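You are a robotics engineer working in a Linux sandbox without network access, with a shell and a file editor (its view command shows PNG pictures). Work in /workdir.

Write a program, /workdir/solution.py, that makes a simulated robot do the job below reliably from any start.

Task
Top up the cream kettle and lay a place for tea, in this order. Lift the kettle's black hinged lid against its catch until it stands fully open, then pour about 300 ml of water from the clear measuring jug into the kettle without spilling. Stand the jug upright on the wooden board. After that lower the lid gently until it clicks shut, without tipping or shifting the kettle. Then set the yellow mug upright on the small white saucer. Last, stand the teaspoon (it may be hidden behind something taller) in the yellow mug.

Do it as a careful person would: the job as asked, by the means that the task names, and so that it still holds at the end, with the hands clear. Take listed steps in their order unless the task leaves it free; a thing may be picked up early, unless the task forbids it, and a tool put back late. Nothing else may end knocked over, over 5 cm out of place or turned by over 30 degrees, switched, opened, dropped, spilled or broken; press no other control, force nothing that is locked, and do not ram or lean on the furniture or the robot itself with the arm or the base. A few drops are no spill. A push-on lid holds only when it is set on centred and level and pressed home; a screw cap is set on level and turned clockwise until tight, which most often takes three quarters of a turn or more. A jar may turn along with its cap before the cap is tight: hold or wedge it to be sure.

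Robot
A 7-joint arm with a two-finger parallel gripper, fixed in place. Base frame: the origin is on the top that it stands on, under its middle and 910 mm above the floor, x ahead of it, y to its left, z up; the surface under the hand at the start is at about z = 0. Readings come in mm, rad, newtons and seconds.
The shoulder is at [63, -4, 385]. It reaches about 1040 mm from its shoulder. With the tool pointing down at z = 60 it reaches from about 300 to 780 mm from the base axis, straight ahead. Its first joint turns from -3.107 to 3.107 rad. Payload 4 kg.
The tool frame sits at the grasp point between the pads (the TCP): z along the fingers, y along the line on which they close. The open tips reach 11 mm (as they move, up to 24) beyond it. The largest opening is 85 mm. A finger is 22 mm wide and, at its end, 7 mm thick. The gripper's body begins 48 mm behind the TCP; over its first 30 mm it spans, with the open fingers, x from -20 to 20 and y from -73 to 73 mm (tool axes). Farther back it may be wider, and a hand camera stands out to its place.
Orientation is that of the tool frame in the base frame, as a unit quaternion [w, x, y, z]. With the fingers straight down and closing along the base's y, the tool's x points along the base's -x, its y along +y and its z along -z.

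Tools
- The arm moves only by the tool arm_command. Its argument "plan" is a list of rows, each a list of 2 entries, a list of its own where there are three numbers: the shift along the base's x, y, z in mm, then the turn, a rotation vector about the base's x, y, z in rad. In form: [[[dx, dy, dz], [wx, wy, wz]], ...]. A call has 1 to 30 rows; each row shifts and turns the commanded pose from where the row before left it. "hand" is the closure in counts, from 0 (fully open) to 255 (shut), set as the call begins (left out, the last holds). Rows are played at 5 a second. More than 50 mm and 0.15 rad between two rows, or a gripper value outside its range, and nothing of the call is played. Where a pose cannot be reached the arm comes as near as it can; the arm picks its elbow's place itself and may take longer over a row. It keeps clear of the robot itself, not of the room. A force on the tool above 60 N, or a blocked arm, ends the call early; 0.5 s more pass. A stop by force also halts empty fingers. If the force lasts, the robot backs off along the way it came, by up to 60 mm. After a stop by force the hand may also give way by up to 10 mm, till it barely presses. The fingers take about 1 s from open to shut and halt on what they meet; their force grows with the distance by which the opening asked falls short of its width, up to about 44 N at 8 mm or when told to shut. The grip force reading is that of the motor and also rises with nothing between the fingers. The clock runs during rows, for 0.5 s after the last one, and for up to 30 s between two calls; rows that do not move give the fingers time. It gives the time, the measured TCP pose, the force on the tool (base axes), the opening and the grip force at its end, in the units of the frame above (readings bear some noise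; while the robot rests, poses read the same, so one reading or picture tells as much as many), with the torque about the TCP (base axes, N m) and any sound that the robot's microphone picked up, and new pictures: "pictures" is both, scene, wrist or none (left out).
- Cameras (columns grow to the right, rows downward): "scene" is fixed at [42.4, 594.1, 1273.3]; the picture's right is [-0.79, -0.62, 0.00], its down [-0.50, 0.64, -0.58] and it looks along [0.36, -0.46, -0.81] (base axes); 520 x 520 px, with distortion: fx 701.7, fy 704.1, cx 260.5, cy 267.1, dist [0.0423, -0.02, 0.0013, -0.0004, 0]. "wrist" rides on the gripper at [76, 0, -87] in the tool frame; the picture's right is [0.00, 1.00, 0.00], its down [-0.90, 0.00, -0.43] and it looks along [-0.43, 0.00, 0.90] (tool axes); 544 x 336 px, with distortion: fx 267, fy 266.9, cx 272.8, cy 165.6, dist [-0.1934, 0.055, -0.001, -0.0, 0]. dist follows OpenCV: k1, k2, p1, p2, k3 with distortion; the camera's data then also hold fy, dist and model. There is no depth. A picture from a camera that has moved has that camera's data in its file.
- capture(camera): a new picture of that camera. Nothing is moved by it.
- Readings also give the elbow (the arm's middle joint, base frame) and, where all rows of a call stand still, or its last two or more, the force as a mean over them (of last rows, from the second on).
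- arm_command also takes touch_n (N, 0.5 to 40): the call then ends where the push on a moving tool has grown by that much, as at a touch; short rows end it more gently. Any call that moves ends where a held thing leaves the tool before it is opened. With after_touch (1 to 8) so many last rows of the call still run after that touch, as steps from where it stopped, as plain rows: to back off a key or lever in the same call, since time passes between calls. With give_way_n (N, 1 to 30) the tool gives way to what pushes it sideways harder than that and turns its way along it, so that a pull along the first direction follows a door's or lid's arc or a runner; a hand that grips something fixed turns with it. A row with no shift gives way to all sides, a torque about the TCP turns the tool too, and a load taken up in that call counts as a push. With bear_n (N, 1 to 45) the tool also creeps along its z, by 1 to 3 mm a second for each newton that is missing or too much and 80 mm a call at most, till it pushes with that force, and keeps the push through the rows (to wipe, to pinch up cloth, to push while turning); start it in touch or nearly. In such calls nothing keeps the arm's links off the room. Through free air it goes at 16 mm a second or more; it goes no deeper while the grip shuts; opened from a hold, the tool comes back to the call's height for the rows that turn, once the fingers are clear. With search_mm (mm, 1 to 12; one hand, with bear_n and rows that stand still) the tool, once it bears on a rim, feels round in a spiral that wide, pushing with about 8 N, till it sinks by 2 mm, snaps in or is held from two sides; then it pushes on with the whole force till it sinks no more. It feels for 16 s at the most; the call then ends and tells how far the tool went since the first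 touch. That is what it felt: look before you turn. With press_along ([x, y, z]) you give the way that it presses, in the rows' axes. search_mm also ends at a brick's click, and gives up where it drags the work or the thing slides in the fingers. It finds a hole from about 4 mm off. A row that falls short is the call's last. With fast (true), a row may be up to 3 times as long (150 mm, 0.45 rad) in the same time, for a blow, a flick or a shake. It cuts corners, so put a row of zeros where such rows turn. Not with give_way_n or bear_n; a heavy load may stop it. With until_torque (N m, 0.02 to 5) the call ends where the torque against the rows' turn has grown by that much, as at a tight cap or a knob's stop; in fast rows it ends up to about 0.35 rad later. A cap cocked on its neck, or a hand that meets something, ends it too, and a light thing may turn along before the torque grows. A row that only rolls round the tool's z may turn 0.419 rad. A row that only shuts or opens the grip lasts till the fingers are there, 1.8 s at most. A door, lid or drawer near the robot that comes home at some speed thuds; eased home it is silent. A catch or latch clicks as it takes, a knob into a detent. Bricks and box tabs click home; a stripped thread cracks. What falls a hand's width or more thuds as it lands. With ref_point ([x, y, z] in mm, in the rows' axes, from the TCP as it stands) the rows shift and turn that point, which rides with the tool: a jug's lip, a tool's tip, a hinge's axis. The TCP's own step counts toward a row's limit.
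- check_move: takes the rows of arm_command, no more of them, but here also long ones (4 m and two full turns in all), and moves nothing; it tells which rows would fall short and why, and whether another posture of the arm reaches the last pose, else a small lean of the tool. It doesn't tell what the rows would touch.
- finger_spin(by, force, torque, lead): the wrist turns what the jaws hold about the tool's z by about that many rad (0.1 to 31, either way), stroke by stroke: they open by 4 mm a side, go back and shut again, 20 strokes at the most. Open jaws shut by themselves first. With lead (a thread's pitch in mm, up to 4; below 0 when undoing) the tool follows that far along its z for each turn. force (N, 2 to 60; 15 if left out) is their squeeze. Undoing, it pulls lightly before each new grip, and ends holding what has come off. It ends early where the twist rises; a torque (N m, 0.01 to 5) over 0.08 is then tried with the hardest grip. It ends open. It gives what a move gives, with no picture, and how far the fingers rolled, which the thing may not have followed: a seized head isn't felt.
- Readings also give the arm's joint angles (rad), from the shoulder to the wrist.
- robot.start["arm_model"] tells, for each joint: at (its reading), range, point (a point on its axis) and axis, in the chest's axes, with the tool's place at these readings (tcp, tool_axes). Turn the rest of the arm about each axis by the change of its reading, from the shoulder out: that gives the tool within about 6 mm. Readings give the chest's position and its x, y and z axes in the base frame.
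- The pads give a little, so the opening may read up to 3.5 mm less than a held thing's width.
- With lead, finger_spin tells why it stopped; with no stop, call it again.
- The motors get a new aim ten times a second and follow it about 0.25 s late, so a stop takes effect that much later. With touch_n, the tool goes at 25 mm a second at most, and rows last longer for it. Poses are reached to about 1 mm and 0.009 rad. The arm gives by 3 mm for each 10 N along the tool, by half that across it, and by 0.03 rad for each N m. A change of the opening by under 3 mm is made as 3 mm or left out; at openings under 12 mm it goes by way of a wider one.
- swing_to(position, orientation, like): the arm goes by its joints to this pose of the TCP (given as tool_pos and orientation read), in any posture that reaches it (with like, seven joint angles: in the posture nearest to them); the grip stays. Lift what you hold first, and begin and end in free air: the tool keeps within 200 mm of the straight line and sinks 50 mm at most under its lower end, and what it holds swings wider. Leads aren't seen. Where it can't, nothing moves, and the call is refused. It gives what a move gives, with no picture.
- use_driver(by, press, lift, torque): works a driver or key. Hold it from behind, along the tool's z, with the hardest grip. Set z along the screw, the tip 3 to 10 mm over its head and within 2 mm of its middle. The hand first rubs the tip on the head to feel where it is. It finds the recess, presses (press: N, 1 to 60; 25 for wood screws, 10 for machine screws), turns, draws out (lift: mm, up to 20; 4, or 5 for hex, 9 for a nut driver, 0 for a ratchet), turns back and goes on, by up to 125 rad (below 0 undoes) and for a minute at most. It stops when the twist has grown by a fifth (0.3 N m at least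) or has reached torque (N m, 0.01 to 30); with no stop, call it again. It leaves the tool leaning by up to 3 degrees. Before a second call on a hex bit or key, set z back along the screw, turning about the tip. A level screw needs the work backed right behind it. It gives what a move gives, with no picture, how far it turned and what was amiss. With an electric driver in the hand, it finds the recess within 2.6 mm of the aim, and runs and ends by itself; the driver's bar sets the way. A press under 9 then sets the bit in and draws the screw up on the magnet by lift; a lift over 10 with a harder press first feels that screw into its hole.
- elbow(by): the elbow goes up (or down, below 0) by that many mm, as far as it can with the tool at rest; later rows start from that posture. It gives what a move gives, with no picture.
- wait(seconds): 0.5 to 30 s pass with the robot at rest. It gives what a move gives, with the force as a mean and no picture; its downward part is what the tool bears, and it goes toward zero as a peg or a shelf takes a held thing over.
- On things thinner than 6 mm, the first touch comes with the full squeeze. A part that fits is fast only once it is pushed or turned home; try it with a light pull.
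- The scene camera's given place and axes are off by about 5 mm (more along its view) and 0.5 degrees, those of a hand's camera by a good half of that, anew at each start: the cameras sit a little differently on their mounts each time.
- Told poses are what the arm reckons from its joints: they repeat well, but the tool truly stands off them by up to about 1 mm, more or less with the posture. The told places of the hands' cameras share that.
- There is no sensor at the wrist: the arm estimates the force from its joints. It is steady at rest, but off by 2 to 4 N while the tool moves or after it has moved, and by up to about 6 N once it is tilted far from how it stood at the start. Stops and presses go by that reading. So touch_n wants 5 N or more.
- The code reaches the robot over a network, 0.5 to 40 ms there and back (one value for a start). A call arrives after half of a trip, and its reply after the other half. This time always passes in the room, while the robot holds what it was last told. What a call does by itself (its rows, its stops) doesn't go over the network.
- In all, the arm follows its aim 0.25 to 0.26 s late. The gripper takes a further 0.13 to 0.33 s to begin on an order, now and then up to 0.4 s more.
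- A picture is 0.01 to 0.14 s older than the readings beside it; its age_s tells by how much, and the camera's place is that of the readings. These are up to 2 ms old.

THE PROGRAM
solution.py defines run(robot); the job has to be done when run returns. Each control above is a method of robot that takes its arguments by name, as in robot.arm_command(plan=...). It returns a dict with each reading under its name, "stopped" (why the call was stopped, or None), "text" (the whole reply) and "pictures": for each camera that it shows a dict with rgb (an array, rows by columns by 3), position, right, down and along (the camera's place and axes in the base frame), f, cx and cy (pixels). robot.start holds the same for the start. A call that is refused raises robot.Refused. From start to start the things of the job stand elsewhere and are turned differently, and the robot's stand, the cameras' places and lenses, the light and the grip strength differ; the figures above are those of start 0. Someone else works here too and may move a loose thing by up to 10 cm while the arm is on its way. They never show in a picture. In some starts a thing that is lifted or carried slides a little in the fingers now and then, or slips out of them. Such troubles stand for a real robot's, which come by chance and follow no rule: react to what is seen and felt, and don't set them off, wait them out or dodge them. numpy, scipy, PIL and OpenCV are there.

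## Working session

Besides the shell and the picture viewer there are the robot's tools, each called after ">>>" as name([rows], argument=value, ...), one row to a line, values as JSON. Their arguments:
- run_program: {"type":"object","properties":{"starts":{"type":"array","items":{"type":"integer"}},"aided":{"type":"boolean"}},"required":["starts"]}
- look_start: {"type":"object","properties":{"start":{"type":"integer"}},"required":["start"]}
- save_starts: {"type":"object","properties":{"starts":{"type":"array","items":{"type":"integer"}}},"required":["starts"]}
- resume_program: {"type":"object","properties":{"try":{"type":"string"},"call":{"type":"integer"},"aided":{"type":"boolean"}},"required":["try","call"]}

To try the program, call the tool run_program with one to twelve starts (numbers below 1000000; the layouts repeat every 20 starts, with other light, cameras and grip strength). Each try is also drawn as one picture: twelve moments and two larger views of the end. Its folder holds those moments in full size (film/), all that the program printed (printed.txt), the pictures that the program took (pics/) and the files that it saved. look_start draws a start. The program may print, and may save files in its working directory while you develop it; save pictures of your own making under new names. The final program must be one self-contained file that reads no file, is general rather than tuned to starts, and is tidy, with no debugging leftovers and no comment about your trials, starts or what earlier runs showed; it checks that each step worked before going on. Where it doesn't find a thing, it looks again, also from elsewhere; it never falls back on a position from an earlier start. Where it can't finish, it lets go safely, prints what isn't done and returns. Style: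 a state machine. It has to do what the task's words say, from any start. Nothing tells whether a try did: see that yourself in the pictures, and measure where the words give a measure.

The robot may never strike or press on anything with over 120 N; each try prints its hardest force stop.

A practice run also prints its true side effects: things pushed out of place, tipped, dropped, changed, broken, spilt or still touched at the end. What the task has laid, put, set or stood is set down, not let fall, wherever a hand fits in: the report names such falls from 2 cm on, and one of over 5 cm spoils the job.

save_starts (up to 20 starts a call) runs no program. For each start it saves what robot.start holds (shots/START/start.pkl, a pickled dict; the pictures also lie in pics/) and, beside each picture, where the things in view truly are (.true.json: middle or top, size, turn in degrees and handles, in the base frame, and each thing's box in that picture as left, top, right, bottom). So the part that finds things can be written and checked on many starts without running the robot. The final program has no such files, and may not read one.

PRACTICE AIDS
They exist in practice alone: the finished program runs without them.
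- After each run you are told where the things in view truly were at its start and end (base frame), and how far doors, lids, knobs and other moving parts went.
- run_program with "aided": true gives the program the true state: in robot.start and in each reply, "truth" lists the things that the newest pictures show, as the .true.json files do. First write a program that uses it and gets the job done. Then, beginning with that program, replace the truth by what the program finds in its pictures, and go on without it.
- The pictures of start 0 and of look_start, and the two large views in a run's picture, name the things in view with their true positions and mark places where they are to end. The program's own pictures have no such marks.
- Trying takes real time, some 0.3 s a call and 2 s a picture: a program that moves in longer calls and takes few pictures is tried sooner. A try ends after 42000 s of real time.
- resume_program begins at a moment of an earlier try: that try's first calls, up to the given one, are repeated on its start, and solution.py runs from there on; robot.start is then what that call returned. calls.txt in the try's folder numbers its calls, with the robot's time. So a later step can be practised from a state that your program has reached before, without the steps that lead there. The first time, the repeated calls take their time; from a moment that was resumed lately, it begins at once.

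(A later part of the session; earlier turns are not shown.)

```bash
cd /workdir; wc -l src/*.py dev/*.py; cat src/10_head.py src/20_arm.py src/30_motion.py
```

```text
   127 src/10_head.py
   145 src/20_arm.py
   200 src/30_motion.py
   198 src/35_sight.py
   121 src/36_shapes.py
   189 src/40_eyes.py
    98 src/50_moves.py
   330 src/60_job.py
    53 dev/ba.py
    41 dev/base0.py
    36 dev/c1.py
    30 dev/cal.py
     6 dev/calls.py
    29 dev/data.py
    20 dev/e1.py
    39 dev/e2.py
    69 dev/e3.py
    27 dev/e4.py
     6 dev/ed.py
    28 dev/ehead.py
    14 dev/err.py
    62 dev/fake.py
    28 dev/gauge.py
    32 dev/geo.py
    38 dev/kin0.py
    24 dev/lg.py
    47 dev/log.py
     4 dev/mont.py
     5 dev/mont2.py
    16 dev/off.py
    15 dev/p1.py
    10 dev/pour.py
    17 dev/rematch.py
    15 dev/show.py
    11 dev/summ.py
    16 dev/t.py
     9 dev/weigh.py
    14 dev/wl.py
    34 dev/x1.py
    27 dev/x2.py
  2230 total
"""Top up the kettle and lay a place for tea.

A state machine takes the steps in order. Each step looks for its things, plans a grip that
the arm can carry through, acts, and checks the outcome before the next step begins.
Lengths are in mm and angles in rad. A pose is a 4 x 4 matrix in the base frame. A thing's own
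frame stands on the counter under its body's axis, with x toward its handle (the spoon: its bowl).
"""
import copy
import itertools
from collections import Counter
from collections.abc import Callable
from dataclasses import dataclass

import cv2
import numpy as np
from scipy import ndimage, optimize
from scipy.spatial.transform import Rotation

X, Y, Z = np.eye(3)
deg = np.radians

LID_PIVOT = np.array([62.0, 0, 199])
LID_OPEN = deg(82)
KNOB = np.array([-13.0, 0, 222])
KNOB_WIDTH = 24
JUG_LIP = np.array([-72.0, 0, 144])
JUG_KEEPS = {88: 35, 82: 75, 78: 102, 73.7: 131, 68.6: 163, 60: 280, 52: 430, 35: 750}  # ml that stay at each tilt
JUG_MARKS = [1, 19, 36, 52, 67, 81.7, 95.5, 108.5, 121.3]  # heights of 0, 125, 250 ... ml
BOARD_Z = 14
MUG_WIDTH = 78
MUG_FLOOR_Z = 7
SPOON_TIP = np.array([69.0, 0, 7])
SPOON_WIDTH = 6
SAUCER_Z = 6
POUR_ML = 300


class Trouble(Exception):
    """A step did not go as planned."""


class NoWay(Trouble):
    """The arm has no way to do what is asked."""


# ---------------------------------------------------------------- poses

def unit(v):
    return v / np.linalg.norm(v, axis=-1, keepdims=True)


def shift(v):
    pose = np.eye(4)
    pose[:3, 3] = v
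    return pose


def turn(axis, angle, about=np.zeros(3)):
    pose = np.eye(4)
    pose[:3, :3] = cv2.Rodrigues(np.asarray(axis, float) * angle)[0]
    pose[:3, 3] = about - pose[:3, :3] @ about
    return pose


def stand(x, y, yaw=0.0, z=0.0):
    return shift([x, y, z]) @ turn(Z, yaw)


HALF_TURN = turn(Z, np.pi)


def apply(pose, points):
    return np.asarray(points) @ pose[:3, :3].T + pose[:3, 3]


def yaw_of(pose):
    return np.arctan2(pose[1, 0], pose[0, 0])


def wrap(angle):
    return (angle + np.pi) % (2 * np.pi) - np.pi


def rotation_between(a, b):
    """The rotation vector, in base axes, that turns pose a into pose b."""
    return Rotation.from_matrix(b[..., :3, :3] @ np.swapaxes(a[..., :3, :3], -1, -2)).as_rotvec()


def gap(a, b):
    return np.linalg.norm(a[:3, 3] - b[:3, 3])


def between(a, b, count):
    """So many poses on the straight way from a to b, the last of them b."""
    t = np.arange(1, count + 1)[:, None] / count
    poses = np.tile(a, (count, 1, 1))
    poses[:, :3, :3] = Rotation.from_rotvec(t * rotation_between(a, b)).as_matrix() @ a[:3, :3]
    poses[:, :3, 3] += t * (b[:3, 3] - a[:3, 3])
    return list(poses)


def pinch(point, bearing, lean, flip, reach):
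    """The tool's pose for a level pinch at point, which lies reach along the fingers from the TCP.

    The wrist leans from the vertical toward bearing; flip puts the camera under it, not over it.
    """
    over = np.diag([-1.0, 1, -1, 1]) @ turn(Z, np.pi * flip)
    return shift(point) @ turn(Z, bearing) @ turn(Y, lean) @ over @ shift([0, 0, -reach])


def backed(pose, distance):
    return pose @ shift([0, 0, -distance])


def raised(pose, height):
    return shift([0, 0, height]) @ pose


def tip_reach(width):
    """How far the fingertips stand out beyond the TCP at this opening."""
    return np.sqrt(57 ** 2 - (width / 2 - 5.4) ** 2) - 32.5


def closure(width):
    return int(np.clip(round(np.interp(width, [0, 18.4, 52.4, 85], [255, 200, 100, 0])), 0, 255))


# ---------------------------------------------------------------- the arm

# Balls (x, y, z, radius) in the tool frame that cover the hand, and its open fingers.
HAND_BALLS = np.array([[0, 0, -75, 38], [0, 0, -120, 45], [0, 48, -62, 26], [0, -48, -62, 26],
                       [88, 0, -102, 28], [-48, 0, -120, 28], [58, 0, -172, 42]], float)
OPEN_HAND = np.r_[HAND_BALLS, [[0, 47, -2, 15], [0, -47, -2, 15], [0, 55, -30, 20], [0, -55, -30, 20]]]
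SHOULDER, WRIST_BEND, WRIST_ROLLS = np.eye(7)[1], np.eye(7)[5], np.eye(7)[4] + np.eye(7)[6]
WRIST_LENGTH = 310
LINK_RADIUS = 50
JOINT_MARGIN = 0.06
CLUTTER = (0, 0, 5000, 195)
ROBOT_STAND = [(-60, 180, 35, 1200), (0, 130, 130, 110), (0, -20, 130, 110)]


def room(centres, radii, posts):
    """The least distance of each set of balls from upright posts. A post is (x, y, radius, height)."""
    least = np.full(centres.shape[:-2], np.inf)
    for x, y, radius, height in posts:
        aside = np.maximum(np.hypot(centres[..., 0] - x, centres[..., 1] - y) - radius, 0)
        least = np.minimum(least, (np.hypot(aside, np.maximum(centres[..., 2] - height, 0)) - radii).min(-1))
    return least


def bent_alike(a, b):
    """Whether the wrist is bent the same way in two postures."""
    return (a @ WRIST_BEND) * (b @ WRIST_BEND) > 0


class Arm:
    """The arm's kinematics, for many postures at once."""

    def __init__(self, start):
        model = start["arm_model"]
        axes, origin = np.array(start["chest axes"]).T, np.array(start["chest position"])
        self.home = np.array(model["at"])
        self.low, self.high = np.array(model["range"]).T
        self.points = np.array(model["point"]) @ axes.T + origin
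        self.axes = unit(np.array(model["axis"])) @ axes.T
        self.cross = np.array([np.cross(np.eye(3), axis) for axis in self.axes])
        self.tool = shift(axes @ model["tcp"] + origin)
        self.tool[:3, :3] = Rotation.from_matrix(axes @ np.array(model["tool_axes"]).T).as_matrix()
        self.foot = self.points[0, :2]

    def bearing(self, point):
        """The direction in which a point lies from the arm's foot."""
        return np.arctan2(point[..., 1] - self.foot[1], point[..., 0] - self.foot[0])

    def forward(self, q):
        """Tool poses, joint places and joint axes for the postures q (n x 7)."""
        rotation, offset = np.tile(np.eye(3), (len(q), 1, 1)), np.zeros((len(q), 3))
        places, axes = np.empty((2, len(q), 7, 3))
        for i, cross in enumerate(self.cross):
            places[:, i] = rotation @ self.points[i] + offset
            axes[:, i] = rotation @ self.axes[i]
            angle = (q[:, i] - self.home[i])[:, None, None]
            rotation = rotation @ (np.eye(3) + np.sin(angle) * cross + (1 - np.cos(angle)) * (cross @ cross))
            offset = places[:, i] - rotation @ self.points[i]
        moved = np.tile(np.eye(4), (len(q), 1, 1))
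        moved[:, :3, :3], moved[:, :3, 3] = rotation, offset
        return moved @ self.tool, places, axes

    def settle(self, q, goals, rounds, elbow_up=0.0, slack=0.0):
        """Move the postures toward the goal poses; gives them and what is left of the way."""
        for _ in range(rounds):
            poses, places, axes = self.forward(q)
            error = np.c_[(goals - poses)[:, :3, 3] / 300, rotation_between(poses, goals)]
            columns = np.concatenate([np.cross(axes, poses[:, None, :3, 3] - places) / 300, axes], 2)
            jacobian = columns.transpose(0, 2, 1)
            wish = np.zeros_like(q)
            wish[:, 2] = -elbow_up * q[:, 2]
            rest = error[..., None] - jacobian @ wish[..., None]
            step = wish + (columns @ np.linalg.solve(jacobian @ columns + 1e-3 * np.eye(6), rest))[..., 0]
            step *= np.minimum(1, 0.5 / (np.abs(step).max(1, keepdims=True) + 1e-9))
            q = np.clip(q + step, self.low - slack, self.high + slack)
        return q, 300 * np.linalg.norm(error, axis=1)

    def postures(self, goals):
        """Elbow-up postures for the goal poses, with the wrist bent either way, and the goal that each is for."""
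        q = np.tile([0, 0.6, 0, 1.3, 0, 1.0, 0], (len(goals), 1))
        q[:, 0] = self.bearing(goals[:, :3, 3] - WRIST_LENGTH * goals[:, :3, 2])
        q, _ = self.settle(q, goals, 24, elbow_up=0.4, slack=10 * WRIST_ROLLS)
        owner = np.tile(np.arange(len(goals)), 2)
        q, error = self.settle(wrap(np.r_[q, q * (1 - 2 * WRIST_BEND) + np.pi * WRIST_ROLLS]), goals[owner], 4)
        keep = (error < 1) & (self.margin(q) > JOINT_MARGIN)
        return q[keep], owner[keep]

    def margin(self, q):
        """How far the joints are from their limits, and the wrist from lying straight."""
        return np.minimum(np.minimum(q - self.low, self.high - q).min(-1), np.abs(q @ WRIST_BEND) - 0.08)

    def clearance(self, q, posts, balls):
        """The least distance of the arm and the tool's balls from the posts and from the robot itself."""
        poses, places, _ = self.forward(q)
        t = np.linspace(0, 1, 6)[:, None]
        links = [places[:, None, a] * (1 - t) + places[:, None, b] * t for a, b in ((2, 3), (3, 5), (5, 6))]
        tool = balls[:, :3] @ poses[:, :3, :3].transpose(0, 2, 1) + poses[:, None, :3, 3]
        centres = np.concatenate(links + [tool], 1)
        radii = np.r_[np.full(18, LINK_RADIUS), balls[:, 3]]
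        least = room(centres, radii, posts + ROBOT_STAND)
        own = np.hypot(*(centres[:, 12:, :2] - self.foot).T).T - radii[12:] - LINK_RADIUS
        return np.minimum(least, np.where(centres[:, 12:, 2] < 500, own, np.inf).min(1))

    def rate(self, q, paths, posts, balls):
        """Follow each path (n x k poses) from its posture; gives how well each goes (-inf: not at all)."""
        alive = np.arange(len(q))
        margin, clearance, effort = np.full(len(q), np.inf), np.full(len(q), np.inf), np.zeros(len(q))
        least_margin = np.minimum(JOINT_MARGIN, self.margin(q) - 0.01)
        q = q.copy()
        for k in range(paths.shape[1]):
            moved, error = self.settle(q[alive], paths[alive, k], 4)
            step = np.abs(moved - q[alive]).max(1)
            smooth = (step < 1.2) & bent_alike(moved, q[alive]) & (np.abs(moved[:, 2]) < 1.3)
            effort[alive] += step
            q[alive] = moved
            margin[alive] = np.minimum(margin[alive], self.margin(moved))
            clearance[alive] = np.minimum(clearance[alive], self.clearance(moved, posts, balls))
            alive = alive[smooth & (error < 3) & (margin > least_margin)[alive] & (clearance[alive] > 3)]
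            if not len(alive):
                break
        score = np.full(len(q), -np.inf)
        awkward = np.maximum(np.abs(q[:, 2]) - 0.7, 0)
        score[alive] = (6 * np.minimum(margin, 0.35) + np.minimum(clearance, 40) / 20 - 0.1 * effort - awkward)[alive]
        return score, q

    def ranked(self, options, posts, balls=HAND_BALLS, start=None):
        """The options that the arm can carry out, best first, each with the posture to begin in.

        An option is a dict with a path (all of one length) and perhaps a cost.
        """
        if not options:
            return []
        paths = np.array([option["path"] for option in options])
        if start is None:
            q, owner = self.postures(paths[:, 0])
        else:
            q, owner = np.tile(start, (len(paths), 1)), np.arange(len(paths))
        if not len(q):
            return []
        score, last = self.rate(q, paths[owner], posts, balls)
        score -= np.array([option.get("cost", 0) for option in options])[owner]
        return [dict(options[owner[i]], posture=q[i], last=last[i], score=score[i], posts=posts, balls=balls)
                for i in np.argsort(-score) if np.isfinite(score[i])]



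# ---------------------------------------------------------------- moving

FREE_PACE = (45.0, 0.14)
CARRY_PACE = (22.0, 0.08)
NEAR_PACE = (12.0, 0.05)
FINE_PACE = (4.0, 0.04)
TOUCH_PACE = (1.2, 0.015)
POUR_PACE = (3.0, 0.008)
STILL = [[0, 0, 0], [0, 0, 0]]


class Motion:
    """Drives the robot and keeps its latest readings."""

    def __init__(self, robot):
        self.robot = robot
        self.arm = Arm(robot.start)
        self.reading = robot.start
        self.load = None

    @property
    def pose(self):
        pose = shift(self.reading["tool_pos"])
        pose[:3, :3] = Rotation.from_quat(np.roll(self.reading["orientation"], -1)).as_matrix()
        return pose

    @property
    def joints(self):
        return np.array(self.reading["joint angles"])

    @property
    def width(self):
        return self.reading["width"]

    @property
    def force(self):
        return np.array(self.reading["ft_force"])

    @property
    def balls(self):
        """Balls that cover the hand, with its open fingers or with what they hold."""
        return OPEN_HAND if self.load is None else np.r_[HAND_BALLS, self.load]

    def command(self, rows, **options):
        self.reading = self.robot.arm_command(plan=rows, pictures="none", **options)
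        return self.reading["stopped"] or ("out of reach" if "out of reach" in self.reading["text"] else None)

    def rest(self, seconds=0.5):
        self.reading = self.robot.wait(seconds=seconds)

    def rows(self, path, pace):
        poses = [self.pose]
        for goal in path:
            steps = max(gap(poses[-1], goal) / pace[0], np.linalg.norm(rotation_between(poses[-1], goal)) / pace[1])
            poses += between(poses[-1], goal, max(1, int(np.ceil(steps))))
        return [[(b - a)[:3, 3].tolist(), rotation_between(a, b).tolist()] for a, b in zip(poses, poses[1:])]

    def passable(self, path):
        """Whether the robot itself finds the poses in reach, one after the other."""
        try:
            return "fall short" not in self.robot.check_move(plan=self.rows(path, (np.inf, np.inf)))["text"]
        except self.robot.Refused:
            return False

    def glide(self, path, pace, **options):
        """Go through the poses; gives why the arm was stopped on the way, or None."""
        rows = self.rows(path, pace)
        for first in range(0, len(rows), 30):
            stopped = self.command(rows[first:first + 30], **options)
            if stopped:
                return stopped
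        return None

    def go(self, path, pace, **options):
        stopped = self.glide(path, pace, **options)
        if stopped:
            raise Trouble(f"the arm was stopped: {stopped}")
        if gap(self.pose, path[-1]) > 8 or np.linalg.norm(rotation_between(self.pose, path[-1])) > 0.08:
            raise Trouble("the arm fell short of its goal")

    def open_to(self, width):
        self.command([STILL] * 3, hand=closure(width))

    def swing(self, posture):
        pose = self.arm.forward(posture[None])[0][0]
        orientation = np.roll(Rotation.from_matrix(pose[:3, :3]).as_quat(), 1)
        try:
            self.reading = self.robot.swing_to(position=pose[:3, 3].tolist(), orientation=orientation.tolist(),
                                               like=posture.tolist())
        except self.robot.Refused as refusal:
            raise NoWay(f"the arm found no way: {refusal}") from None

    def exits(self, posture):
        """Ways by the joints up from a posture: drawn back at the shoulder, or with the tool going straight up."""
        back = posture - 0.07 * np.arange(8)[:, None] * SHOULDER
        up, pose = [posture], self.arm.forward(posture[None])[0]
        for height in range(40, 241, 40):
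            q, error = self.arm.settle(up[-1][None], raised(pose, height), 4)
            if error[0] > 3 or self.arm.margin(q)[0] < JOINT_MARGIN:
                break
            up.append(q[0])
        return [back[:n] for n in (1, 3, 5, 8)] + [np.array(up[:n]) for n in (3, 5, 7) if n <= len(up)]

    def route(self, start, goal, posts):
        """Poses on a way by the joints between two postures that keeps high over the counter; none if it meets a post."""
        routes = []
        for out, into in itertools.product(self.exits(start), self.exits(goal)):
            across = np.linspace(out[-1], into[-1], 2 + int(np.abs(into[-1] - out[-1]).max() / 0.07))
            q = np.r_[out, across[1:-1], into[::-1]]
            steps = 6 * np.arange(len(q))
            free, high = (self.arm.clearance(q, obstacles, self.balls) for obstacles in (posts, [CLUTTER]))
            if np.all(free > np.minimum(5, free[0] - 2 + steps)):
                lack = sum((np.minimum(50, np.minimum(clear[0] + steps, clear[-1] + steps[::-1])) - clear).max()
                           for clear in (free, high))
                routes.append((lack + len(q), q[1:]))
        return list(self.arm.forward(min(routes, key=lambda route: route[0])[1])[0]) if routes else []

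    def way_in(self, option, posts):
        """The route down to where an option begins."""
        return self.route(self.aloft(option["posture"]), option["posture"], posts)

    def aloft(self, posture):
        """The posture drawn back at the shoulder till the hand is high above all things."""
        q = posture - np.arange(0, 1, 0.05)[:, None] * SHOULDER
        return q[np.argmax(np.minimum(self.arm.forward(q)[0][:, 2, 3], 420))]

    def goes_well(self, option, posture):
        """Whether the option's path goes about as well from this posture as from the one planned."""
        scores, _ = self.arm.rate(np.array([posture, option["posture"]]), np.array([option["path"]] * 2),
                                  option["posts"], option["balls"])
        return scores[0] > scores[1] - 0.8 and ("uses" not in option or np.abs(posture - option["posture"]).max() < 1)

    def handiest(self, options):
        """The ranked options, with those moved forward that begin in a posture like the present one."""
        return sorted(options, key=lambda option: 0.3 * np.abs(option["posture"] - self.joints).max()
                      - bent_alike(option["posture"], self.joints) - option["score"])

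    def reach(self, options, posts, onward=()):
        """Take the hand over the posts to where the best of the ranked options begins; gives that option.

        What the hand holds has to be able to go on from there to an option of each onward stage.
        """
        if not options:
            raise NoWay("it is out of the arm's reach")
        options = self.handiest(options)
        return self.travel(options, posts) if self.load is None else self.carry([options, *onward], posts + [CLUTTER])

    def travel(self, options, posts):
        """Go by rows if the arm then stands well for the option, else swing it round high up."""
        for option in options[:12]:
            route = self.route(self.joints, option["posture"], posts)
            way = route and self.arm.ranked([dict(path=route)], [], start=self.joints)
            if not (way and self.goes_well(option, way[0]["last"]) and self.passable(route[::1 + len(route) // 30])):
                route = self.way_in(option, posts)
                if not route:
                    continue
                self.glide(self.route(self.joints, self.aloft(self.joints), posts) or [raised(self.pose, 200)], FREE_PACE)
                self.swing(self.aloft(option["posture"]))
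            self.go(route[:-1] + [option["path"][0]], FREE_PACE)
            return option
        raise NoWay("no free way there was found")

    def sweep(self, start, goal, more_turn, lift, spread):
        """Poses on a way round the arm's foot to the goal, which turns the tool about the vertical first of all."""
        t = np.linspace(0, 1, 17)[1:]
        wrists = np.array([pose[:3, 3] - WRIST_LENGTH * pose[:3, 2] for pose in (start, goal)])
        radii, bearings = np.hypot(*(wrists[:, :2] - self.arm.foot).T), self.arm.bearing(wrists)
        radius, bearing, height = (np.interp(t, [0, 1], ends) for ends in (radii, bearings, wrists[:, 2]))
        radius, height = radius + spread * np.sin(np.pi * t), height + lift * np.sin(np.pi * t)
        yaw = yaw_of(goal @ np.linalg.inv(start)) + more_turn
        poses = np.array([turn(Z, share * yaw) @ pose
                          for share, pose in zip(t, between(start, turn(Z, -yaw) @ goal, len(t)))])
        poses[:, :3, 3] = WRIST_LENGTH * poses[:, :3, 2] + np.c_[
            self.arm.foot + radius[:, None] * np.c_[np.cos(bearing), np.sin(bearing)], height]
        return list(poses)

    def ways_to_carry(self, posture, stages, posts, balls):
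        """Sweeps from a posture to options of the first stage, from which the later stages can be got to as well."""
        start = self.arm.forward(posture[None])[0][0]
        shapes = list(itertools.product((0, 2 * np.pi, -2 * np.pi), (0, 60, 130, 220), (0, -70, 70, 150)))
        for option in [option for option in stages[0] if bent_alike(option["posture"], posture)][:10]:
            sweeps = self.arm.ranked([dict(path=self.sweep(start, option["path"][0], *shape), option=option,
                                           cost=(shape[1] + abs(shape[2])) / 80) for shape in shapes], posts, balls, posture)
            if not sweeps:
                continue
            scores, _ = self.arm.rate(np.array([sweep["last"] for sweep in sweeps]), np.array([option["path"]] * len(sweeps)),
                                      option["posts"], option["balls"])
            way = sweeps[np.argmax(scores + [sweep["score"] for sweep in sweeps])]
            if np.isfinite(scores).any() and (not stages[1:] or any(self.ways_to_carry(way["last"], stages[1:], posts, balls))):
                yield way

    def carry(self, stages, posts):
        """Carry what is held, without tilting it on the way, to where an option of the first stage begins."""
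        for way in self.ways_to_carry(self.joints, stages, posts, self.balls):
            if self.passable([*way["path"], *way["option"]["path"][1:]]):
                self.go(way["path"], CARRY_PACE)
                return way["option"]
        raise NoWay("no way to carry it was found")
```

```bash
cd /workdir; cat src/60_job.py
```

```text
# ---------------------------------------------------------------- the job

STEPS = ["open the lid", "pour the water", "stand the jug on the board", "shut the lid",
         "set the mug on the saucer", "stand the spoon in the mug"]
MOST_VISITS = 7
POUR_SLACK_ML = 35
EMPTY_WIDTH = 1.5
YIELD = 0.2  # mm that the hand gives way for each newton


class Job:
    """The state machine. Each state is a method that gives the next state, or raises Trouble to be tried again."""

    def __init__(self, robot):
        self.motion = Motion(robot)
        self.arm, self.eyes = self.motion.arm, Eyes(self.motion)
        self.done = 0
        self.held = self.grip = self.origin = self.opening = self.free_force = None
        self.water = self.water_to_keep = self.jug_home = None
        self.more_tilt = self.doubt = 0
        self.chance = np.random.default_rng(0)

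    def run(self):
        state, visits = self.take_stock, Counter()
        while state and visits[state] < MOST_VISITS:
            self.doubt = visits[state]
            visits[state] += 1
            try:
                state = state()
            except Trouble as trouble:
                print(f"{state.__name__}: {trouble}")
                self.recover()
                if self.held and visits[state] % 2 == 0:
                    self.put_back()
        if state:
            self.give_up()

    # ------------------------------------------------------------ states

    def take_stock(self):
        self.eyes.take_stock()
        for name in ("board", "jug"):
            self.eyes.locate(name)
        self.eyes.fence_off()
        return self.open_lid

    def open_lid(self):
        self.eyes.locate("kettle")
        self.swing_lid(LID_OPEN, np.linspace(self.eyes.lid, LID_OPEN + deg(1), 10)[1:])
        self.done = 1
        return self.take_jug

    def take_jug(self):
        self.eyes.locate("kettle")
        self.water = self.eyes.water_ml(self.eyes.locate("jug"))
        if self.water_to_keep is None:
            self.water_to_keep, self.jug_home = max(self.water - POUR_ML, 0), self.eyes.places["jug"]
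        to_pour = self.water > self.water_to_keep + POUR_SLACK_ML
        targets = ("kettle", "board") if to_pour else ("board",)
        moves = self.worth(taking(grip, uses=[self.uses(name, "jug", grip) for name in targets])
                           for grip in itertools.starmap(jug_grip, JUG_GRIPS))
        options = self.leading_on("jug", self.rank("jug", moves))
        if not options:
            self.turn_round("jug", jug_pushes(), 45, (15, 26), 2, moves)
            return self.take_jug
        self.lift("jug", options, 21, (6, 15))
        return self.pour if to_pour else self.stand_jug

    def pour(self):
        if not self.held:
            return self.take_jug
        bearing = self.bring("kettle", "board")["bearing"]
        first, last = tilt_keeping(self.water) - deg(6), min(tilt_keeping(self.water_to_keep) + self.more_tilt, deg(90))
        try:
            for tilt, pace in ((first, NEAR_PACE), (last - deg(3), POUR_PACE), (last, POUR_PACE)):
                self.tip(bearing, tilt, pace)
            self.motion.rest(3)
            self.water, self.done = self.water_to_keep, 2
        finally:
            self.tip(bearing, deg(45), NEAR_PACE)
            self.tip(bearing, 0, NEAR_PACE)
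        return self.stand_jug

    def stand_jug(self):
        if not self.held:
            return self.take_jug
        self.set_down("board")
        return self.check_jug

    def check_jug(self):
        self.water = self.eyes.water_ml(self.eyes.locate("jug"))
        self.eyes.locate("board")
        place = apply(np.linalg.inv(self.eyes.places["board"]), self.eyes.places["jug"][:3, 3])
        if self.water > self.water_to_keep + POUR_SLACK_ML:
            self.more_tilt += 0.7 * (tilt_keeping(self.water_to_keep) - tilt_keeping(self.water))
            return self.take_jug
        if np.any(np.abs(place[:2]) > (75, 35)):
            return self.take_jug
        self.done = 3
        return self.shut_lid

    def shut_lid(self):
        self.eyes.locate("kettle")
        self.swing_lid(0, [*np.arange(self.eyes.lid, deg(5), -deg(10))[1:], *deg([4, 2, 1, 0, -1, -2, -3])])
        self.done = 4
        return self.take_mug

    def take_mug(self):
        self.eyes.locate("saucer")
        self.eyes.locate("mug")
        uses = {lean: self.uses("saucer", "mug", mug_grip(0, lean)) for lean in MUG_LEANS}
        moves = self.worth(taking(mug_grip(bearing, lean), uses=[uses[lean]], cost=abs(lean - 45) / 20)
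                           for bearing in (*range(-54, 55, 12), *range(126, 235, 12)) for lean in MUG_LEANS)
        self.lift("mug", self.leading_on("mug", self.rank("mug", moves, OPEN_HAND)), 85, (MUG_WIDTH - 6, MUG_WIDTH + 3))
        return self.set_mug

    def set_mug(self):
        if not self.held:
            return self.take_mug
        self.set_down("saucer")
        return self.check_mug

    def check_mug(self):
        self.eyes.confirm("saucer", self.eyes.locate("mug"))
        if gap(self.eyes.places["mug"], raised(self.eyes.places["saucer"], SAUCER_Z)) > 8:
            return self.take_mug
        self.done = 5
        return self.take_spoon

    def take_spoon(self):
        self.eyes.locate("spoon")
        moves = self.worth(taking(spoon_grip(lean, flip), cost=flip / 2, uses=[self.uses("mug", "spoon", spoon_grip(lean, flip))])
                           for lean, flip in SPOON_GRIPS)
        options = self.leading_on("spoon", self.rank("spoon", moves))
        if not options:
            grips = [spoon_grip(lean, flip) for lean in (-45, -30, -10, 10) for flip in (0, 1)]
            self.turn_round("spoon", grips, 22, (1.5, 10), 25, moves)
            return self.take_spoon
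        self.lift("spoon", options, 22, (1.5, 10))
        return self.stand_spoon

    def stand_spoon(self):
        if not self.held:
            return self.take_spoon
        self.set_down("mug", overshoot=0)
        return self.check_spoon

    def check_spoon(self):
        if not self.eyes.spoon_in_mug(self.eyes.locate("mug")):
            return self.take_spoon
        self.done = 6
        return None

    # ------------------------------------------------------------ planning

    def rank(self, name, moves, balls=HAND_BALLS, held=None):
        """The moves at a thing that the arm can make, best first, clear of all things but the one handled.

        The more often a state has been tried, the more the order is shuffled, so that other moves get their turn.
        """
        options = [dict(move, path=self.eyes.places[name] @ np.array(move["own"]),
                        cost=move.get("cost", 0) + 0.5 * self.doubt * self.chance.random()) for move in moves]
        return self.arm.ranked(options, self.eyes.posts(held or name), balls)

    def uses(self, name, held, grip):
        """The ranked moves at a thing that can be made with another, held by this grip."""
        moves, balls = USES[name](grip), cover(THINGS[held].posts)
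        if name == "board":
            place, posts = self.eyes.places[name], self.eyes.posts(name, held)
            moves = [move for move in moves if room(apply(place @ move["goal"], balls[:, :3]), balls[:, 3], posts) > 10]
        return self.rank(name, moves, OPEN_HAND if held == "mug" else HAND_BALLS, held)

    def leading_on(self, name, options):
        """The best of the ranked takings after which the thing can be carried on to its uses, as a list of one or none."""
        posts = self.eyes.posts(name) + [CLUTTER]
        for option in self.motion.handiest(options)[:20]:
            balls = np.r_[HAND_BALLS, load_of(name, option["grip"])]
            if (self.motion.way_in(option, self.eyes.posts())
                    and any(self.motion.ways_to_carry(option["last"], option["uses"], posts, balls))):
                return [option]
        return []

    @staticmethod
    def worth(moves):
        """The takings that can be put to their uses, the cheaper the better the first use goes."""
        return [dict(move, cost=move.get("cost", 0) - move["uses"][0][0]["score"]) for move in moves if all(move["uses"])]

    # ------------------------------------------------------------ handling

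    def grasp(self, name, options, opening, widths):
        """Close the fingers on a thing by the best of the options; gives that option."""
        option = self.motion.reach(options, self.eyes.posts())
        place = self.eyes.confirm(name, self.eyes.snap())
        self.opening = opening
        self.motion.open_to(opening)
        self.motion.go([place @ backed(option["grip"], 70), place @ option["grip"]], NEAR_PACE, touch_n=12)
        self.free_force = self.motion.force
        self.motion.open_to(0)
        if not widths[0] < self.motion.width < widths[1]:
            raise Trouble(f"the fingers missed their grip on the {name}")
        return option

    def release(self):
        """Open the fingers and draw them back."""
        self.held = self.motion.load = None
        if self.opening:
            self.motion.open_to(self.opening)
            self.motion.glide([backed(self.motion.pose, 100)], NEAR_PACE)
            self.opening = None
        self.motion.open_to(85)

    def lift(self, name, options, opening, widths):
        option = self.grasp(name, options, opening, widths)
        self.held, self.grip = name, option["grip"]
        self.motion.load = load_of(name, self.grip)
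        self.origin = self.eyes.places.pop(name)
        self.motion.go([raised(self.origin @ self.grip, 12)], FINE_PACE)
        self.motion.go([raised(self.origin @ self.grip, CARRY_HEIGHT)], NEAR_PACE)

    def check_grip(self):
        """Make sure that the fingers still hold their thing, and see how it sits in them now."""
        if self.motion.width < EMPTY_WIDTH:
            raise Trouble(f"the {self.held} slipped out of the fingers")
        self.grip = self.eyes.grip_on(self.held, self.grip)

    def tip(self, bearing, tilt, pace):
        """Take the jug over the kettle from the tilt that it has to another."""
        self.check_grip()
        now = np.arccos(np.clip((self.motion.pose @ np.linalg.inv(self.grip))[2, 2], -1, 1))
        self.motion.go([self.eyes.places["kettle"] @ pouring(bearing, step) @ self.grip
                        for step in np.linspace(now, tilt, 2 + int(abs(tilt - now) / deg(5)))], pace)

    def bring(self, name, *later):
        """Carry the held thing to where its best use at another begins, with a look at that on the way; gives the move."""
        self.check_grip()
        stages = [self.uses(target, self.held, self.grip) for target in (name, *later)]
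        self.eyes.recheck(name, stages)
        return self.motion.reach(self.uses(name, self.held, self.grip), self.eyes.posts(), stages[1:])

    def set_down(self, name, overshoot=8):
        """Set the held thing down on or in another."""
        goal = self.bring(name)["goal"]
        self.check_grip()
        self.lower(self.eyes.places[name] @ goal, overshoot)

    def lower(self, goal, overshoot):
        self.motion.go([raised(goal @ self.grip, 12)], NEAR_PACE, touch_n=12)
        self.motion.glide([raised(goal @ self.grip, -overshoot)], TOUCH_PACE, touch_n=7)
        self.eyes.places[self.held] = goal
        self.release()

    def swing_lid(self, goal, angles):
        """Lead the lid by its knob through the angles till it clicks shut or is through, and see if it stays at the goal."""
        options = self.rank("kettle", lid_moves(self.eyes.lid, goal))
        self.grasp("kettle", options, 50, (KNOB_WIDTH - 4, KNOB_WIDTH + 3))
        kettle, clicked = self.eyes.places["kettle"], False
        try:
            for now, then in zip([self.eyes.lid, *angles], angles):
                along = unit(kettle[:3, :3] @ np.cross(Y, apply(lid_turn(now), KNOB) - LID_PIVOT))
                push = self.motion.force - self.free_force
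                eased = shift(YIELD * (push - along * (push @ along))) @ self.motion.pose
                self.motion.go([kettle @ lid_turn(step) @ np.linalg.inv(kettle) @ eased for step in np.linspace(0, then - now, 3)[1:]],
                               FINE_PACE if then > deg(5) else TOUCH_PACE)
                clicked = "click" in self.motion.reading["text"]
                if clicked and then < now < deg(12):
                    break
        finally:
            self.release()
            self.eyes.lid = self.eyes.lid_angle(self.eyes.snap())
        if abs(self.eyes.lid - goal) > deg(10 if goal or clicked else 1.5):
            raise Trouble(f"the lid stands at {np.degrees(self.eyes.lid):.0f} degrees")
        self.eyes.lid = goal

    def turn_round(self, name, grips, opening, widths, lift, moves):
        """Shift and turn a thing on the counter till one of the moves can be made on it."""
        place, posts = self.eyes.places[name], self.eyes.posts(name)
        inland = [self.eyes.places[other][:2, 3] for other in ("kettle", "board") if other in self.eyes.places]
        spots = [place[:2, 3]] + [place[:2, 3] + share * (toward - place[:2, 3])
                                  for toward in inland + [self.jug_home[:2, 3]] for share in (0.15, 0.3, 0.5, 0.8)]
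        balls, ways = cover(THINGS[name].posts), []
        for spot, angle in itertools.product(spots, deg(range(-210, 211, 30))):
            way = [shift([*(share * (spot - place[:2, 3])), 0]) @ place @ turn(Z, share * angle) for share in np.linspace(0, 1, 11)]
            if room(np.array([apply(pose, balls[:, :3]) for pose in way[1:]]), balls[:, 3], posts).min() > 12:
                ways.append(way)
        ends = self.arm.ranked([dict(move, way=way, path=way[-1] @ np.array(move["own"]),
                                     cost=move["cost"] + gap(way[0], way[-1]) / 100) for way in ways for move in moves], posts)
        options = [dict(grip=grip, way=end["way"], cost=-end["score"],
                        path=[place @ backed(grip, 100), *(pose @ grip for pose in end["way"]), end["way"][-1] @ backed(grip, 100)])
                   for end in {id(end["way"]): end for end in ends[::-1]}.values() for grip in grips]
        useful = (option for option in self.arm.ranked(options, posts)[:20]
                  if self.leading_on(name, [end for end in ends if end["way"] is option["way"]]))
        option = self.grasp(name, list(itertools.islice(useful, 1)), opening, widths)
        way = [pose @ np.linalg.inv(place) @ self.eyes.places[name] for pose in option["way"]]
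        self.motion.go([raised(pose @ option["grip"], lift) for pose in way] + [way[-1] @ option["grip"]], (6, 0.06))
        self.eyes.places[name] = way[-1]
        self.release()

    # ------------------------------------------------------------ trouble

    def recover(self):
        """Get the hand up and clear, with its thing if it still has that."""
        if self.held and self.motion.width < EMPTY_WIDTH:
            under = self.motion.pose @ np.linalg.inv(self.grip)
            self.eyes.places[self.held] = stand(*under[:2, 3], yaw_of(under))
            self.held = None
        if self.held:
            height = (self.motion.pose @ np.linalg.inv(self.grip))[2, 3]
            self.motion.glide([raised(self.motion.pose, max(CARRY_HEIGHT - height, 10))], NEAR_PACE)
        else:
            self.release()

    def put_back(self):
        """Set the held thing down where it was taken from, or else right where it is."""
        back = dict(path=self.origin @ np.array(setting(self.grip, np.eye(4))["own"]))
        try:
            self.motion.reach(self.arm.ranked([back], self.eyes.posts()), self.eyes.posts())
            self.lower(self.origin, 8)
        except Trouble:
            self.motion.glide([raised(self.motion.pose, -self.motion.pose[2, 3])], FINE_PACE, touch_n=7)
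            self.eyes.places[self.held] = self.motion.pose @ np.linalg.inv(self.grip)
            self.release()

    def give_up(self):
        if self.held:
            self.put_back()
        print("Not done:", ", ".join(STEPS[self.done:]))


def run(robot):
    Job(robot).run()
```

```bash
cd /workdir; cat src/40_eyes.py src/50_moves.py
```

```text
# Spots on the counter to look at, as (bearing in degrees, distance, degrees off the vertical).
SURVEY = [(-25, 780, 10), (10, 780, 10), (45, 780, 10), (35, 400, 0), (-15, 400, 0)]
WIDER_SURVEY = [(-42, 600, 0), (-30, 850, 20), (-8, 900, 20), (28, 850, 20), (65, 650, 0), (70, 350, 0), (10, 550, 0)]
WITHIN_REACH = 1000
LENIENCE = 0.12  # fewer edges are asked for where a thing is expected and seen from aside


class Eyes:
    """Finds the things with the hand's camera and keeps track of where they stand."""

    def __init__(self, motion):
        self.motion, self.arm = motion, motion.arm
        self.places, self.rivals, self.keep_out = {}, {}, []
        self.lid = 0.0
        self.first = View(motion.reading["pictures"]["wrist"], motion.width)
        self.mount, self.correction = np.linalg.inv(motion.pose) @ self.first.told, np.eye(4)

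    def thing(self, name):
        return OPEN_KETTLE if name == "kettle" and self.lid > LID_OPEN / 2 else THINGS[name]

    def posts(self, *without):
        return self.keep_out + [(*apply(place, [x, y, 0])[:2], radius, place[2, 3] + height)
                                for name, place in self.places.items() if name not in without
                                for x, y, radius, height in self.thing(name).posts]

    def fence_off(self):
        """Keep the arm away from the sink's side of the board, where bottles and the tap stand."""
        board, jug = (self.arm.bearing(self.places[name][:3, 3]) for name in ("board", "jug"))
        bearings = board + np.sign(board - jug) * deg([37, 62, 85])
        self.keep_out = [(*(self.arm.foot + distance * np.array([np.cos(bearing), np.sin(bearing)])), 70, height)
                         for bearing, height in zip(bearings, (200, 430, 430)) for distance in (270, 380, 490)]

    def support(self, name, place):
        """The height of what a thing stands on at this place."""
        for under, height, half_size in (("board", BOARD_Z, (130, 90)), ("saucer", SAUCER_Z, (25, 25))):
            if name not in ("board", "saucer") and under in self.places:
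                if np.all(np.abs(apply(np.linalg.inv(self.places[under]), place[:3, 3])[:2]) < half_size):
                    return height
        return 0

    def snap(self):
        picture = self.motion.robot.capture(camera="wrist")["pictures"]["wrist"]
        return View(picture, self.motion.width).seat(self.mount, self.correction)

    def view_from(self, attitudes, aims, target, distance, onward=()):
        """Take a picture with the hand in one of the attitudes, and the target in line with one of the camera's aims."""
        options = [dict(path=[shift(target - apply(attitude @ self.mount, farther * distance * aim)) @ attitude],
                        cost=cost + 8 * (farther - 1))
                   for (attitude, cost), aim, farther in itertools.product(attitudes, aims, (1, 1.2, 1.45, 1.75, 2.1))]
        posts = self.posts()
        self.motion.reach(self.arm.ranked(options, posts + [CLUTTER], self.motion.balls), posts, onward)
        return self.snap()

    def look(self, target, distance, tilt):
        """Take a picture of a point from so far away, and so many degrees off the vertical."""
        home = self.arm.bearing(target) + np.pi
        attitudes = [(pinch(target, home + deg(side), deg(25.5 + tilt + more), 0, 0), abs(side) / 60 + abs(more) / 10)
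                     for side, more in itertools.product((0, 30, -30, 60, -60), (0, 12, -12, 24, -24))]
        return self.view_from(attitudes, [Z], target, distance)

    def peek(self, target, distance, onward):
        """Take a picture of a point past what the hand holds, which stays as upright as it is."""
        load = self.motion.load[:, :3]
        aside = np.copysign(1, -load[:, 1].mean())
        aims = unit(np.array([(0, -0.36, 1), (0.4 * aside, -0.2, 1), (0.6 * aside, -0.05, 1)]))
        attitudes = [(turn(Z, deg(side)) @ self.motion.pose, abs(side) / 180) for side in range(-180, 180, 20)]
        view = self.view_from(attitudes, aims, target, distance, onward)
        view.hide(apply(view.tool, load))
        return view

    def survey(self, spots):
        return [self.look(apply(turn(Z, deg(bearing)), distance * X), 600, tilt) for bearing, distance, tilt in spots]

    def calibrate(self, views):
        """Find how the camera really sits on the hand, from where the open fingers show in the pictures."""
        mean = copy.copy(views[0])
        mean.fields = np.mean([view.fields for view in views], 0)
        mean.camera, mean.clear = np.eye(4), np.ones(mean.fields.shape[1:], np.uint8)
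        numbers, _ = fit(mean, lambda change: PADS.at(np.linalg.inv(self.mount @ nudge(change))),
                         [1.5, 1.5, 3, 0.3, 0.3, 0.3], (12, 8, 5, 3, 2, 2), 0.1)
        self.correction = nudge(numbers)
        for view in views:
            view.seat(self.mount, self.correction)

    def candidates(self, name, views):
        found = search(views, self.thing(name), (600, 100, 0), 700)
        return [place for place in found if np.hypot(*place[:2, 3]) < WITHIN_REACH]

    def take_stock(self):
        views = [self.first] + self.survey(SURVEY)
        self.calibrate(views)
        self.rivals = {name: self.candidates(name, views) for name in THINGS}
        self.places = {name: found.pop(0) for name, found in self.rivals.items() if found}

    def guesses(self, name):
        """Places where a thing may be: where it was, what else looked like it, and what new surveys show."""
        if name in self.places:
            yield self.places[name]
        yield from self.rivals.pop(name, [])
        for spots in (SURVEY, WIDER_SURVEY):
            yield from self.candidates(name, self.survey(spots))

    def match(self, name, view, guesses, lenience=0.0):
        """The thing's exact place in the view if it stands close to one of the guesses, else None."""
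        thing, best, most = self.thing(name), None, self.thing(name).sure - lenience
        for guess in guesses:
            starts = [stand(*guess[:2, 3], yaw_of(guess) + twist, self.support(name, guess)) for twist in deg([0, 7, -7])]
            place, share = max((thing.laid_on(view, start) for start in starts), key=lambda found: found[1])
            if share > most:
                best, most = place, share + 0.05
        return best

    def locate(self, name):
        """Look at a thing from close by and note its place; gives the view."""
        thing = self.thing(name)
        for guess in self.guesses(name):
            for farther, tilt in ((1, 0), (1, 0), (1.5, 12)):
                view = self.look(apply(guess, thing.middle), farther * thing.distance, thing.tilt + tilt)
                place = self.match(name, view, [guess] + search([view], thing, guess[:3, 3], 150))
                if place is not None and gap(place, guess) < 40:
                    self.places[name] = place
                    return view
                guess = guess if place is None else place
        raise Trouble(f"the {name} was not found")

    def recheck(self, name, onward):
        """With the hand full, look whether a thing has been moved. It has if two pictures agree on a new place."""
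        thing, guess = self.thing(name), self.places[name]
        for farther in (1, 1.15, 1.4):
            try:
                view = self.peek(apply(guess, thing.middle), farther * thing.distance, onward)
            except NoWay:
                return
            guesses = [self.places[name], guess] + search([view], thing, self.places[name][:3, 3], 120)
            place = self.match(name, view, guesses, LENIENCE)
            if place is None:
                continue
            if gap(place, self.places[name]) < 8:
                return
            if gap(place, guess) < 8:
                self.places[name] = place
                return
            guess = place

    def confirm(self, name, view):
        """Make sure that the view shows a thing at its place, and refine that."""
        place = self.match(name, view, [self.places[name]], LENIENCE)
        if place is None or gap(place, self.places[name]) > 8:
            raise Trouble(f"the {name} is no longer where it was")
        self.places[name] = place
        return place

    def lid_angle(self, view):
        """How far the lid stands open, as the view shows it."""
        def lid(rough, change):
            outline = LID.at(lid_turn(rough + deg(change[0]))) + KETTLE_HANDLE
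            return outline.at(self.places["kettle"] @ stand(*change[1:3], deg(change[3])))
        fits = {rough: fit(view, lambda change: lid(rough, change), [4, 3, 3, 2], (16, 10, 5, 3, 2), 0.1)
                for rough in np.linspace(0, LID_OPEN, 11)}
        rough = max(fits, key=lambda angle: fits[angle][1])
        return rough + deg(fits[rough][0][0])

    def water_ml(self, view):
        """How much water the standing jug holds, from the height of its surface in the view."""
        def line(z):
            return water_line(z).at(self.places["jug"])
        rough = max(np.arange(2, 125, 1.5), key=lambda z: np.nanmean(np.minimum(view.edges(line(z), 2)[3], 0.1)))
        numbers, _ = fit(view, lambda change: line(rough + change[0]), [5], (3, 2, 2), 0.03)
        return np.interp(rough + numbers[0], JUG_MARKS, 125 * np.arange(len(JUG_MARKS)))

    def spoon_in_mug(self, view):
        """Whether the spoon's handle breaks the mug's yellow rim, in a view from above."""
        rings = view.project(apply(self.places["mug"], [ring(radius, 94) for radius in np.arange(36, 42, 0.5)]))
        warmth = ndimage.map_coordinates(view.fields[WARMER], np.moveaxis(rings, -1, 0)[::-1], order=1)
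        yellow = warmth.max(0) - np.median(warmth[0])
        return yellow.min() < 0.45 * np.median(yellow)

    def grip_on(self, name, grip):
        """How the hand holds a thing now (the tool's pose in the thing's frame), given how it held it before."""
        view = self.snap()
        outline = THINGS[name].outline(view.eye(view.tool @ np.linalg.inv(grip)))

        def slid(change):
            return shift([0, 0, 10]) @ nudge(change) @ shift([0, 0, -10]) @ np.linalg.inv(grip)
        numbers, share = fit(view, lambda change: outline.at(view.tool @ slid(change)),
                             [4, 0.6, 4, 4, 4, 4], (24, 24, 12, 8, 5, 3, 3), 0.1)
        return np.linalg.inv(slid(numbers)) if share > 0.35 else grip


# ---------------------------------------------------------------- ways to handle the things
# A move is a dict with the tool's grip in the held thing's frame, and its own path in the frame of a standing thing.

CARRY_HEIGHT = 210
JUG_GRIPS = list(itertools.product((90, -90), (55, 60, 65)))
MUG_LEANS = (35, 45, 55)
SPOON_GRIPS = [(25, 0), (35, 0), (45, 0), (25, 1), (35, 1)]


def taking(grip, lift=CARRY_HEIGHT, **notes):
    return dict(notes, grip=grip, own=[backed(grip, 100), backed(grip, 50), grip, raised(grip, lift / 2), raised(grip, lift)])


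def setting(grip, goal, drop=CARRY_HEIGHT, **notes):
    down = goal @ grip
    return dict(notes, goal=goal, own=[raised(down, drop), raised(down, drop / 2), down, backed(down, 50), backed(down, 100)])


def lid_moves(first, last):
    """Pinches of the knob that take the lid from one angle to another."""
    moves = []
    for bearing, lean in itertools.product(range(0, 360, 30), (15, 30)):
        pinched = pinch(KNOB, deg(bearing), deg(lean), 0, tip_reach(KNOB_WIDTH) - 8)
        arc = [lid_turn(angle) @ pinched for angle in np.linspace(first, last, 9)]
        moves.append(dict(grip=arc[0], own=[backed(arc[0], 100), backed(arc[0], 50), *arc,
                                            backed(arc[-1], 50), backed(arc[-1], 100)]))
    return moves


def jug_grip(side, lean):
    """A pinch of the handle from one side, with one finger through it, so that the jug cannot swing."""
    return pinch([96, 0, 80], deg(side), deg(lean), 0, 10 - 0.6 * (lean - 55))


def jug_pushes():
    """Pinches of the handle from above, by which the jug can be turned where it stands."""
    return [pinch([94, 0, 110], 0, deg(lean), flip, 5) for lean, flip in
            ((0, 0), (0, 1), (20, 0), (20, 1), (-20, 0), (-20, 1), (45, 0))]


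def pouring(bearing, tilt):
    """The jug's pose in the kettle's frame: its lip over the opening, as low as its body allows."""
    height = np.interp(tilt, deg([0, 30, 45, 55, 65]), [385, 320, 270, 240, 226])
    return turn(Z, bearing) @ shift([-15, 0, height]) @ HALF_TURN @ turn(Y, -tilt) @ shift(-JUG_LIP)


def pour_moves(grip):
    return [dict(bearing=bearing, cost=abs(bearing), own=[pouring(bearing, tilt) @ grip for tilt in deg(range(0, 91, 15))])
            for bearing in deg(range(-60, 61, 15))]


def jug_settings(grip):
    return [setting(grip, stand(x, 0, yaw, BOARD_Z), cost=abs(x) / 40) for x in (0, -35, 35) for yaw in deg(range(0, 360, 15))]


def tilt_keeping(ml):
    """The tilt at which so much water stays in the jug."""
    return deg(np.interp(ml, list(JUG_KEEPS.values()), list(JUG_KEEPS)))


def mug_grip(bearing, lean):
    return pinch([0, 0, 78], deg(bearing), deg(lean), 0, 0)


def mug_settings(grip):
    return [setting(grip, stand(0, 0, yaw, SAUCER_Z)) for yaw in deg(range(0, 360, 15))]


def spoon_grip(lean, flip):
    """A pinch of the handle with the fingers' lowest corner just above the counter."""
    return pinch([-20 + 6 * np.sign(lean), 0, 1 + 11 * abs(np.sin(deg(lean)))], np.pi, deg(lean), flip, tip_reach(SPOON_WIDTH))


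def spoon_settings(grip):
    """Ways to stand the spoon in the mug, upright or a little aslant, with the fingers clear of the rim."""
    lean = np.degrees(np.arctan2(grip[0, 2], -grip[2, 2]))
    return [setting(grip, turn(Z, deg(bearing)) @ shift([tip, 0, MUG_FLOOR_Z + 2]) @ turn(Y, deg(90 - slant)) @ shift(-SPOON_TIP),
                    cost=max(0, 45 - lean - slant) / 10)
            for bearing in range(0, 360, 15) for slant, tip in ((0, -10), (10, 5), (18, 17)) if lean + slant > 33]


# What is done at each thing with another in the hand.
USES = {"kettle": pour_moves, "board": jug_settings, "saucer": mug_settings, "mug": spoon_settings}


def cover(posts):
    """Balls that cover upright posts."""
    return np.array([(x + (radius - 12) * np.cos(angle), y + (radius - 12) * np.sin(angle), z, 13)
                     for x, y, radius, height in posts for z in np.linspace(12, height - 12, 1 + height // 60)
                     for angle in np.linspace(0, 2 * np.pi, 1 + radius // 7, endpoint=False)])


def load_of(name, grip):
    """Balls in the tool frame that cover a held thing."""
    balls = cover(THINGS[name].posts)
    return np.c_[apply(np.linalg.inv(grip), balls[:, :3]), balls[:, 3]]
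```

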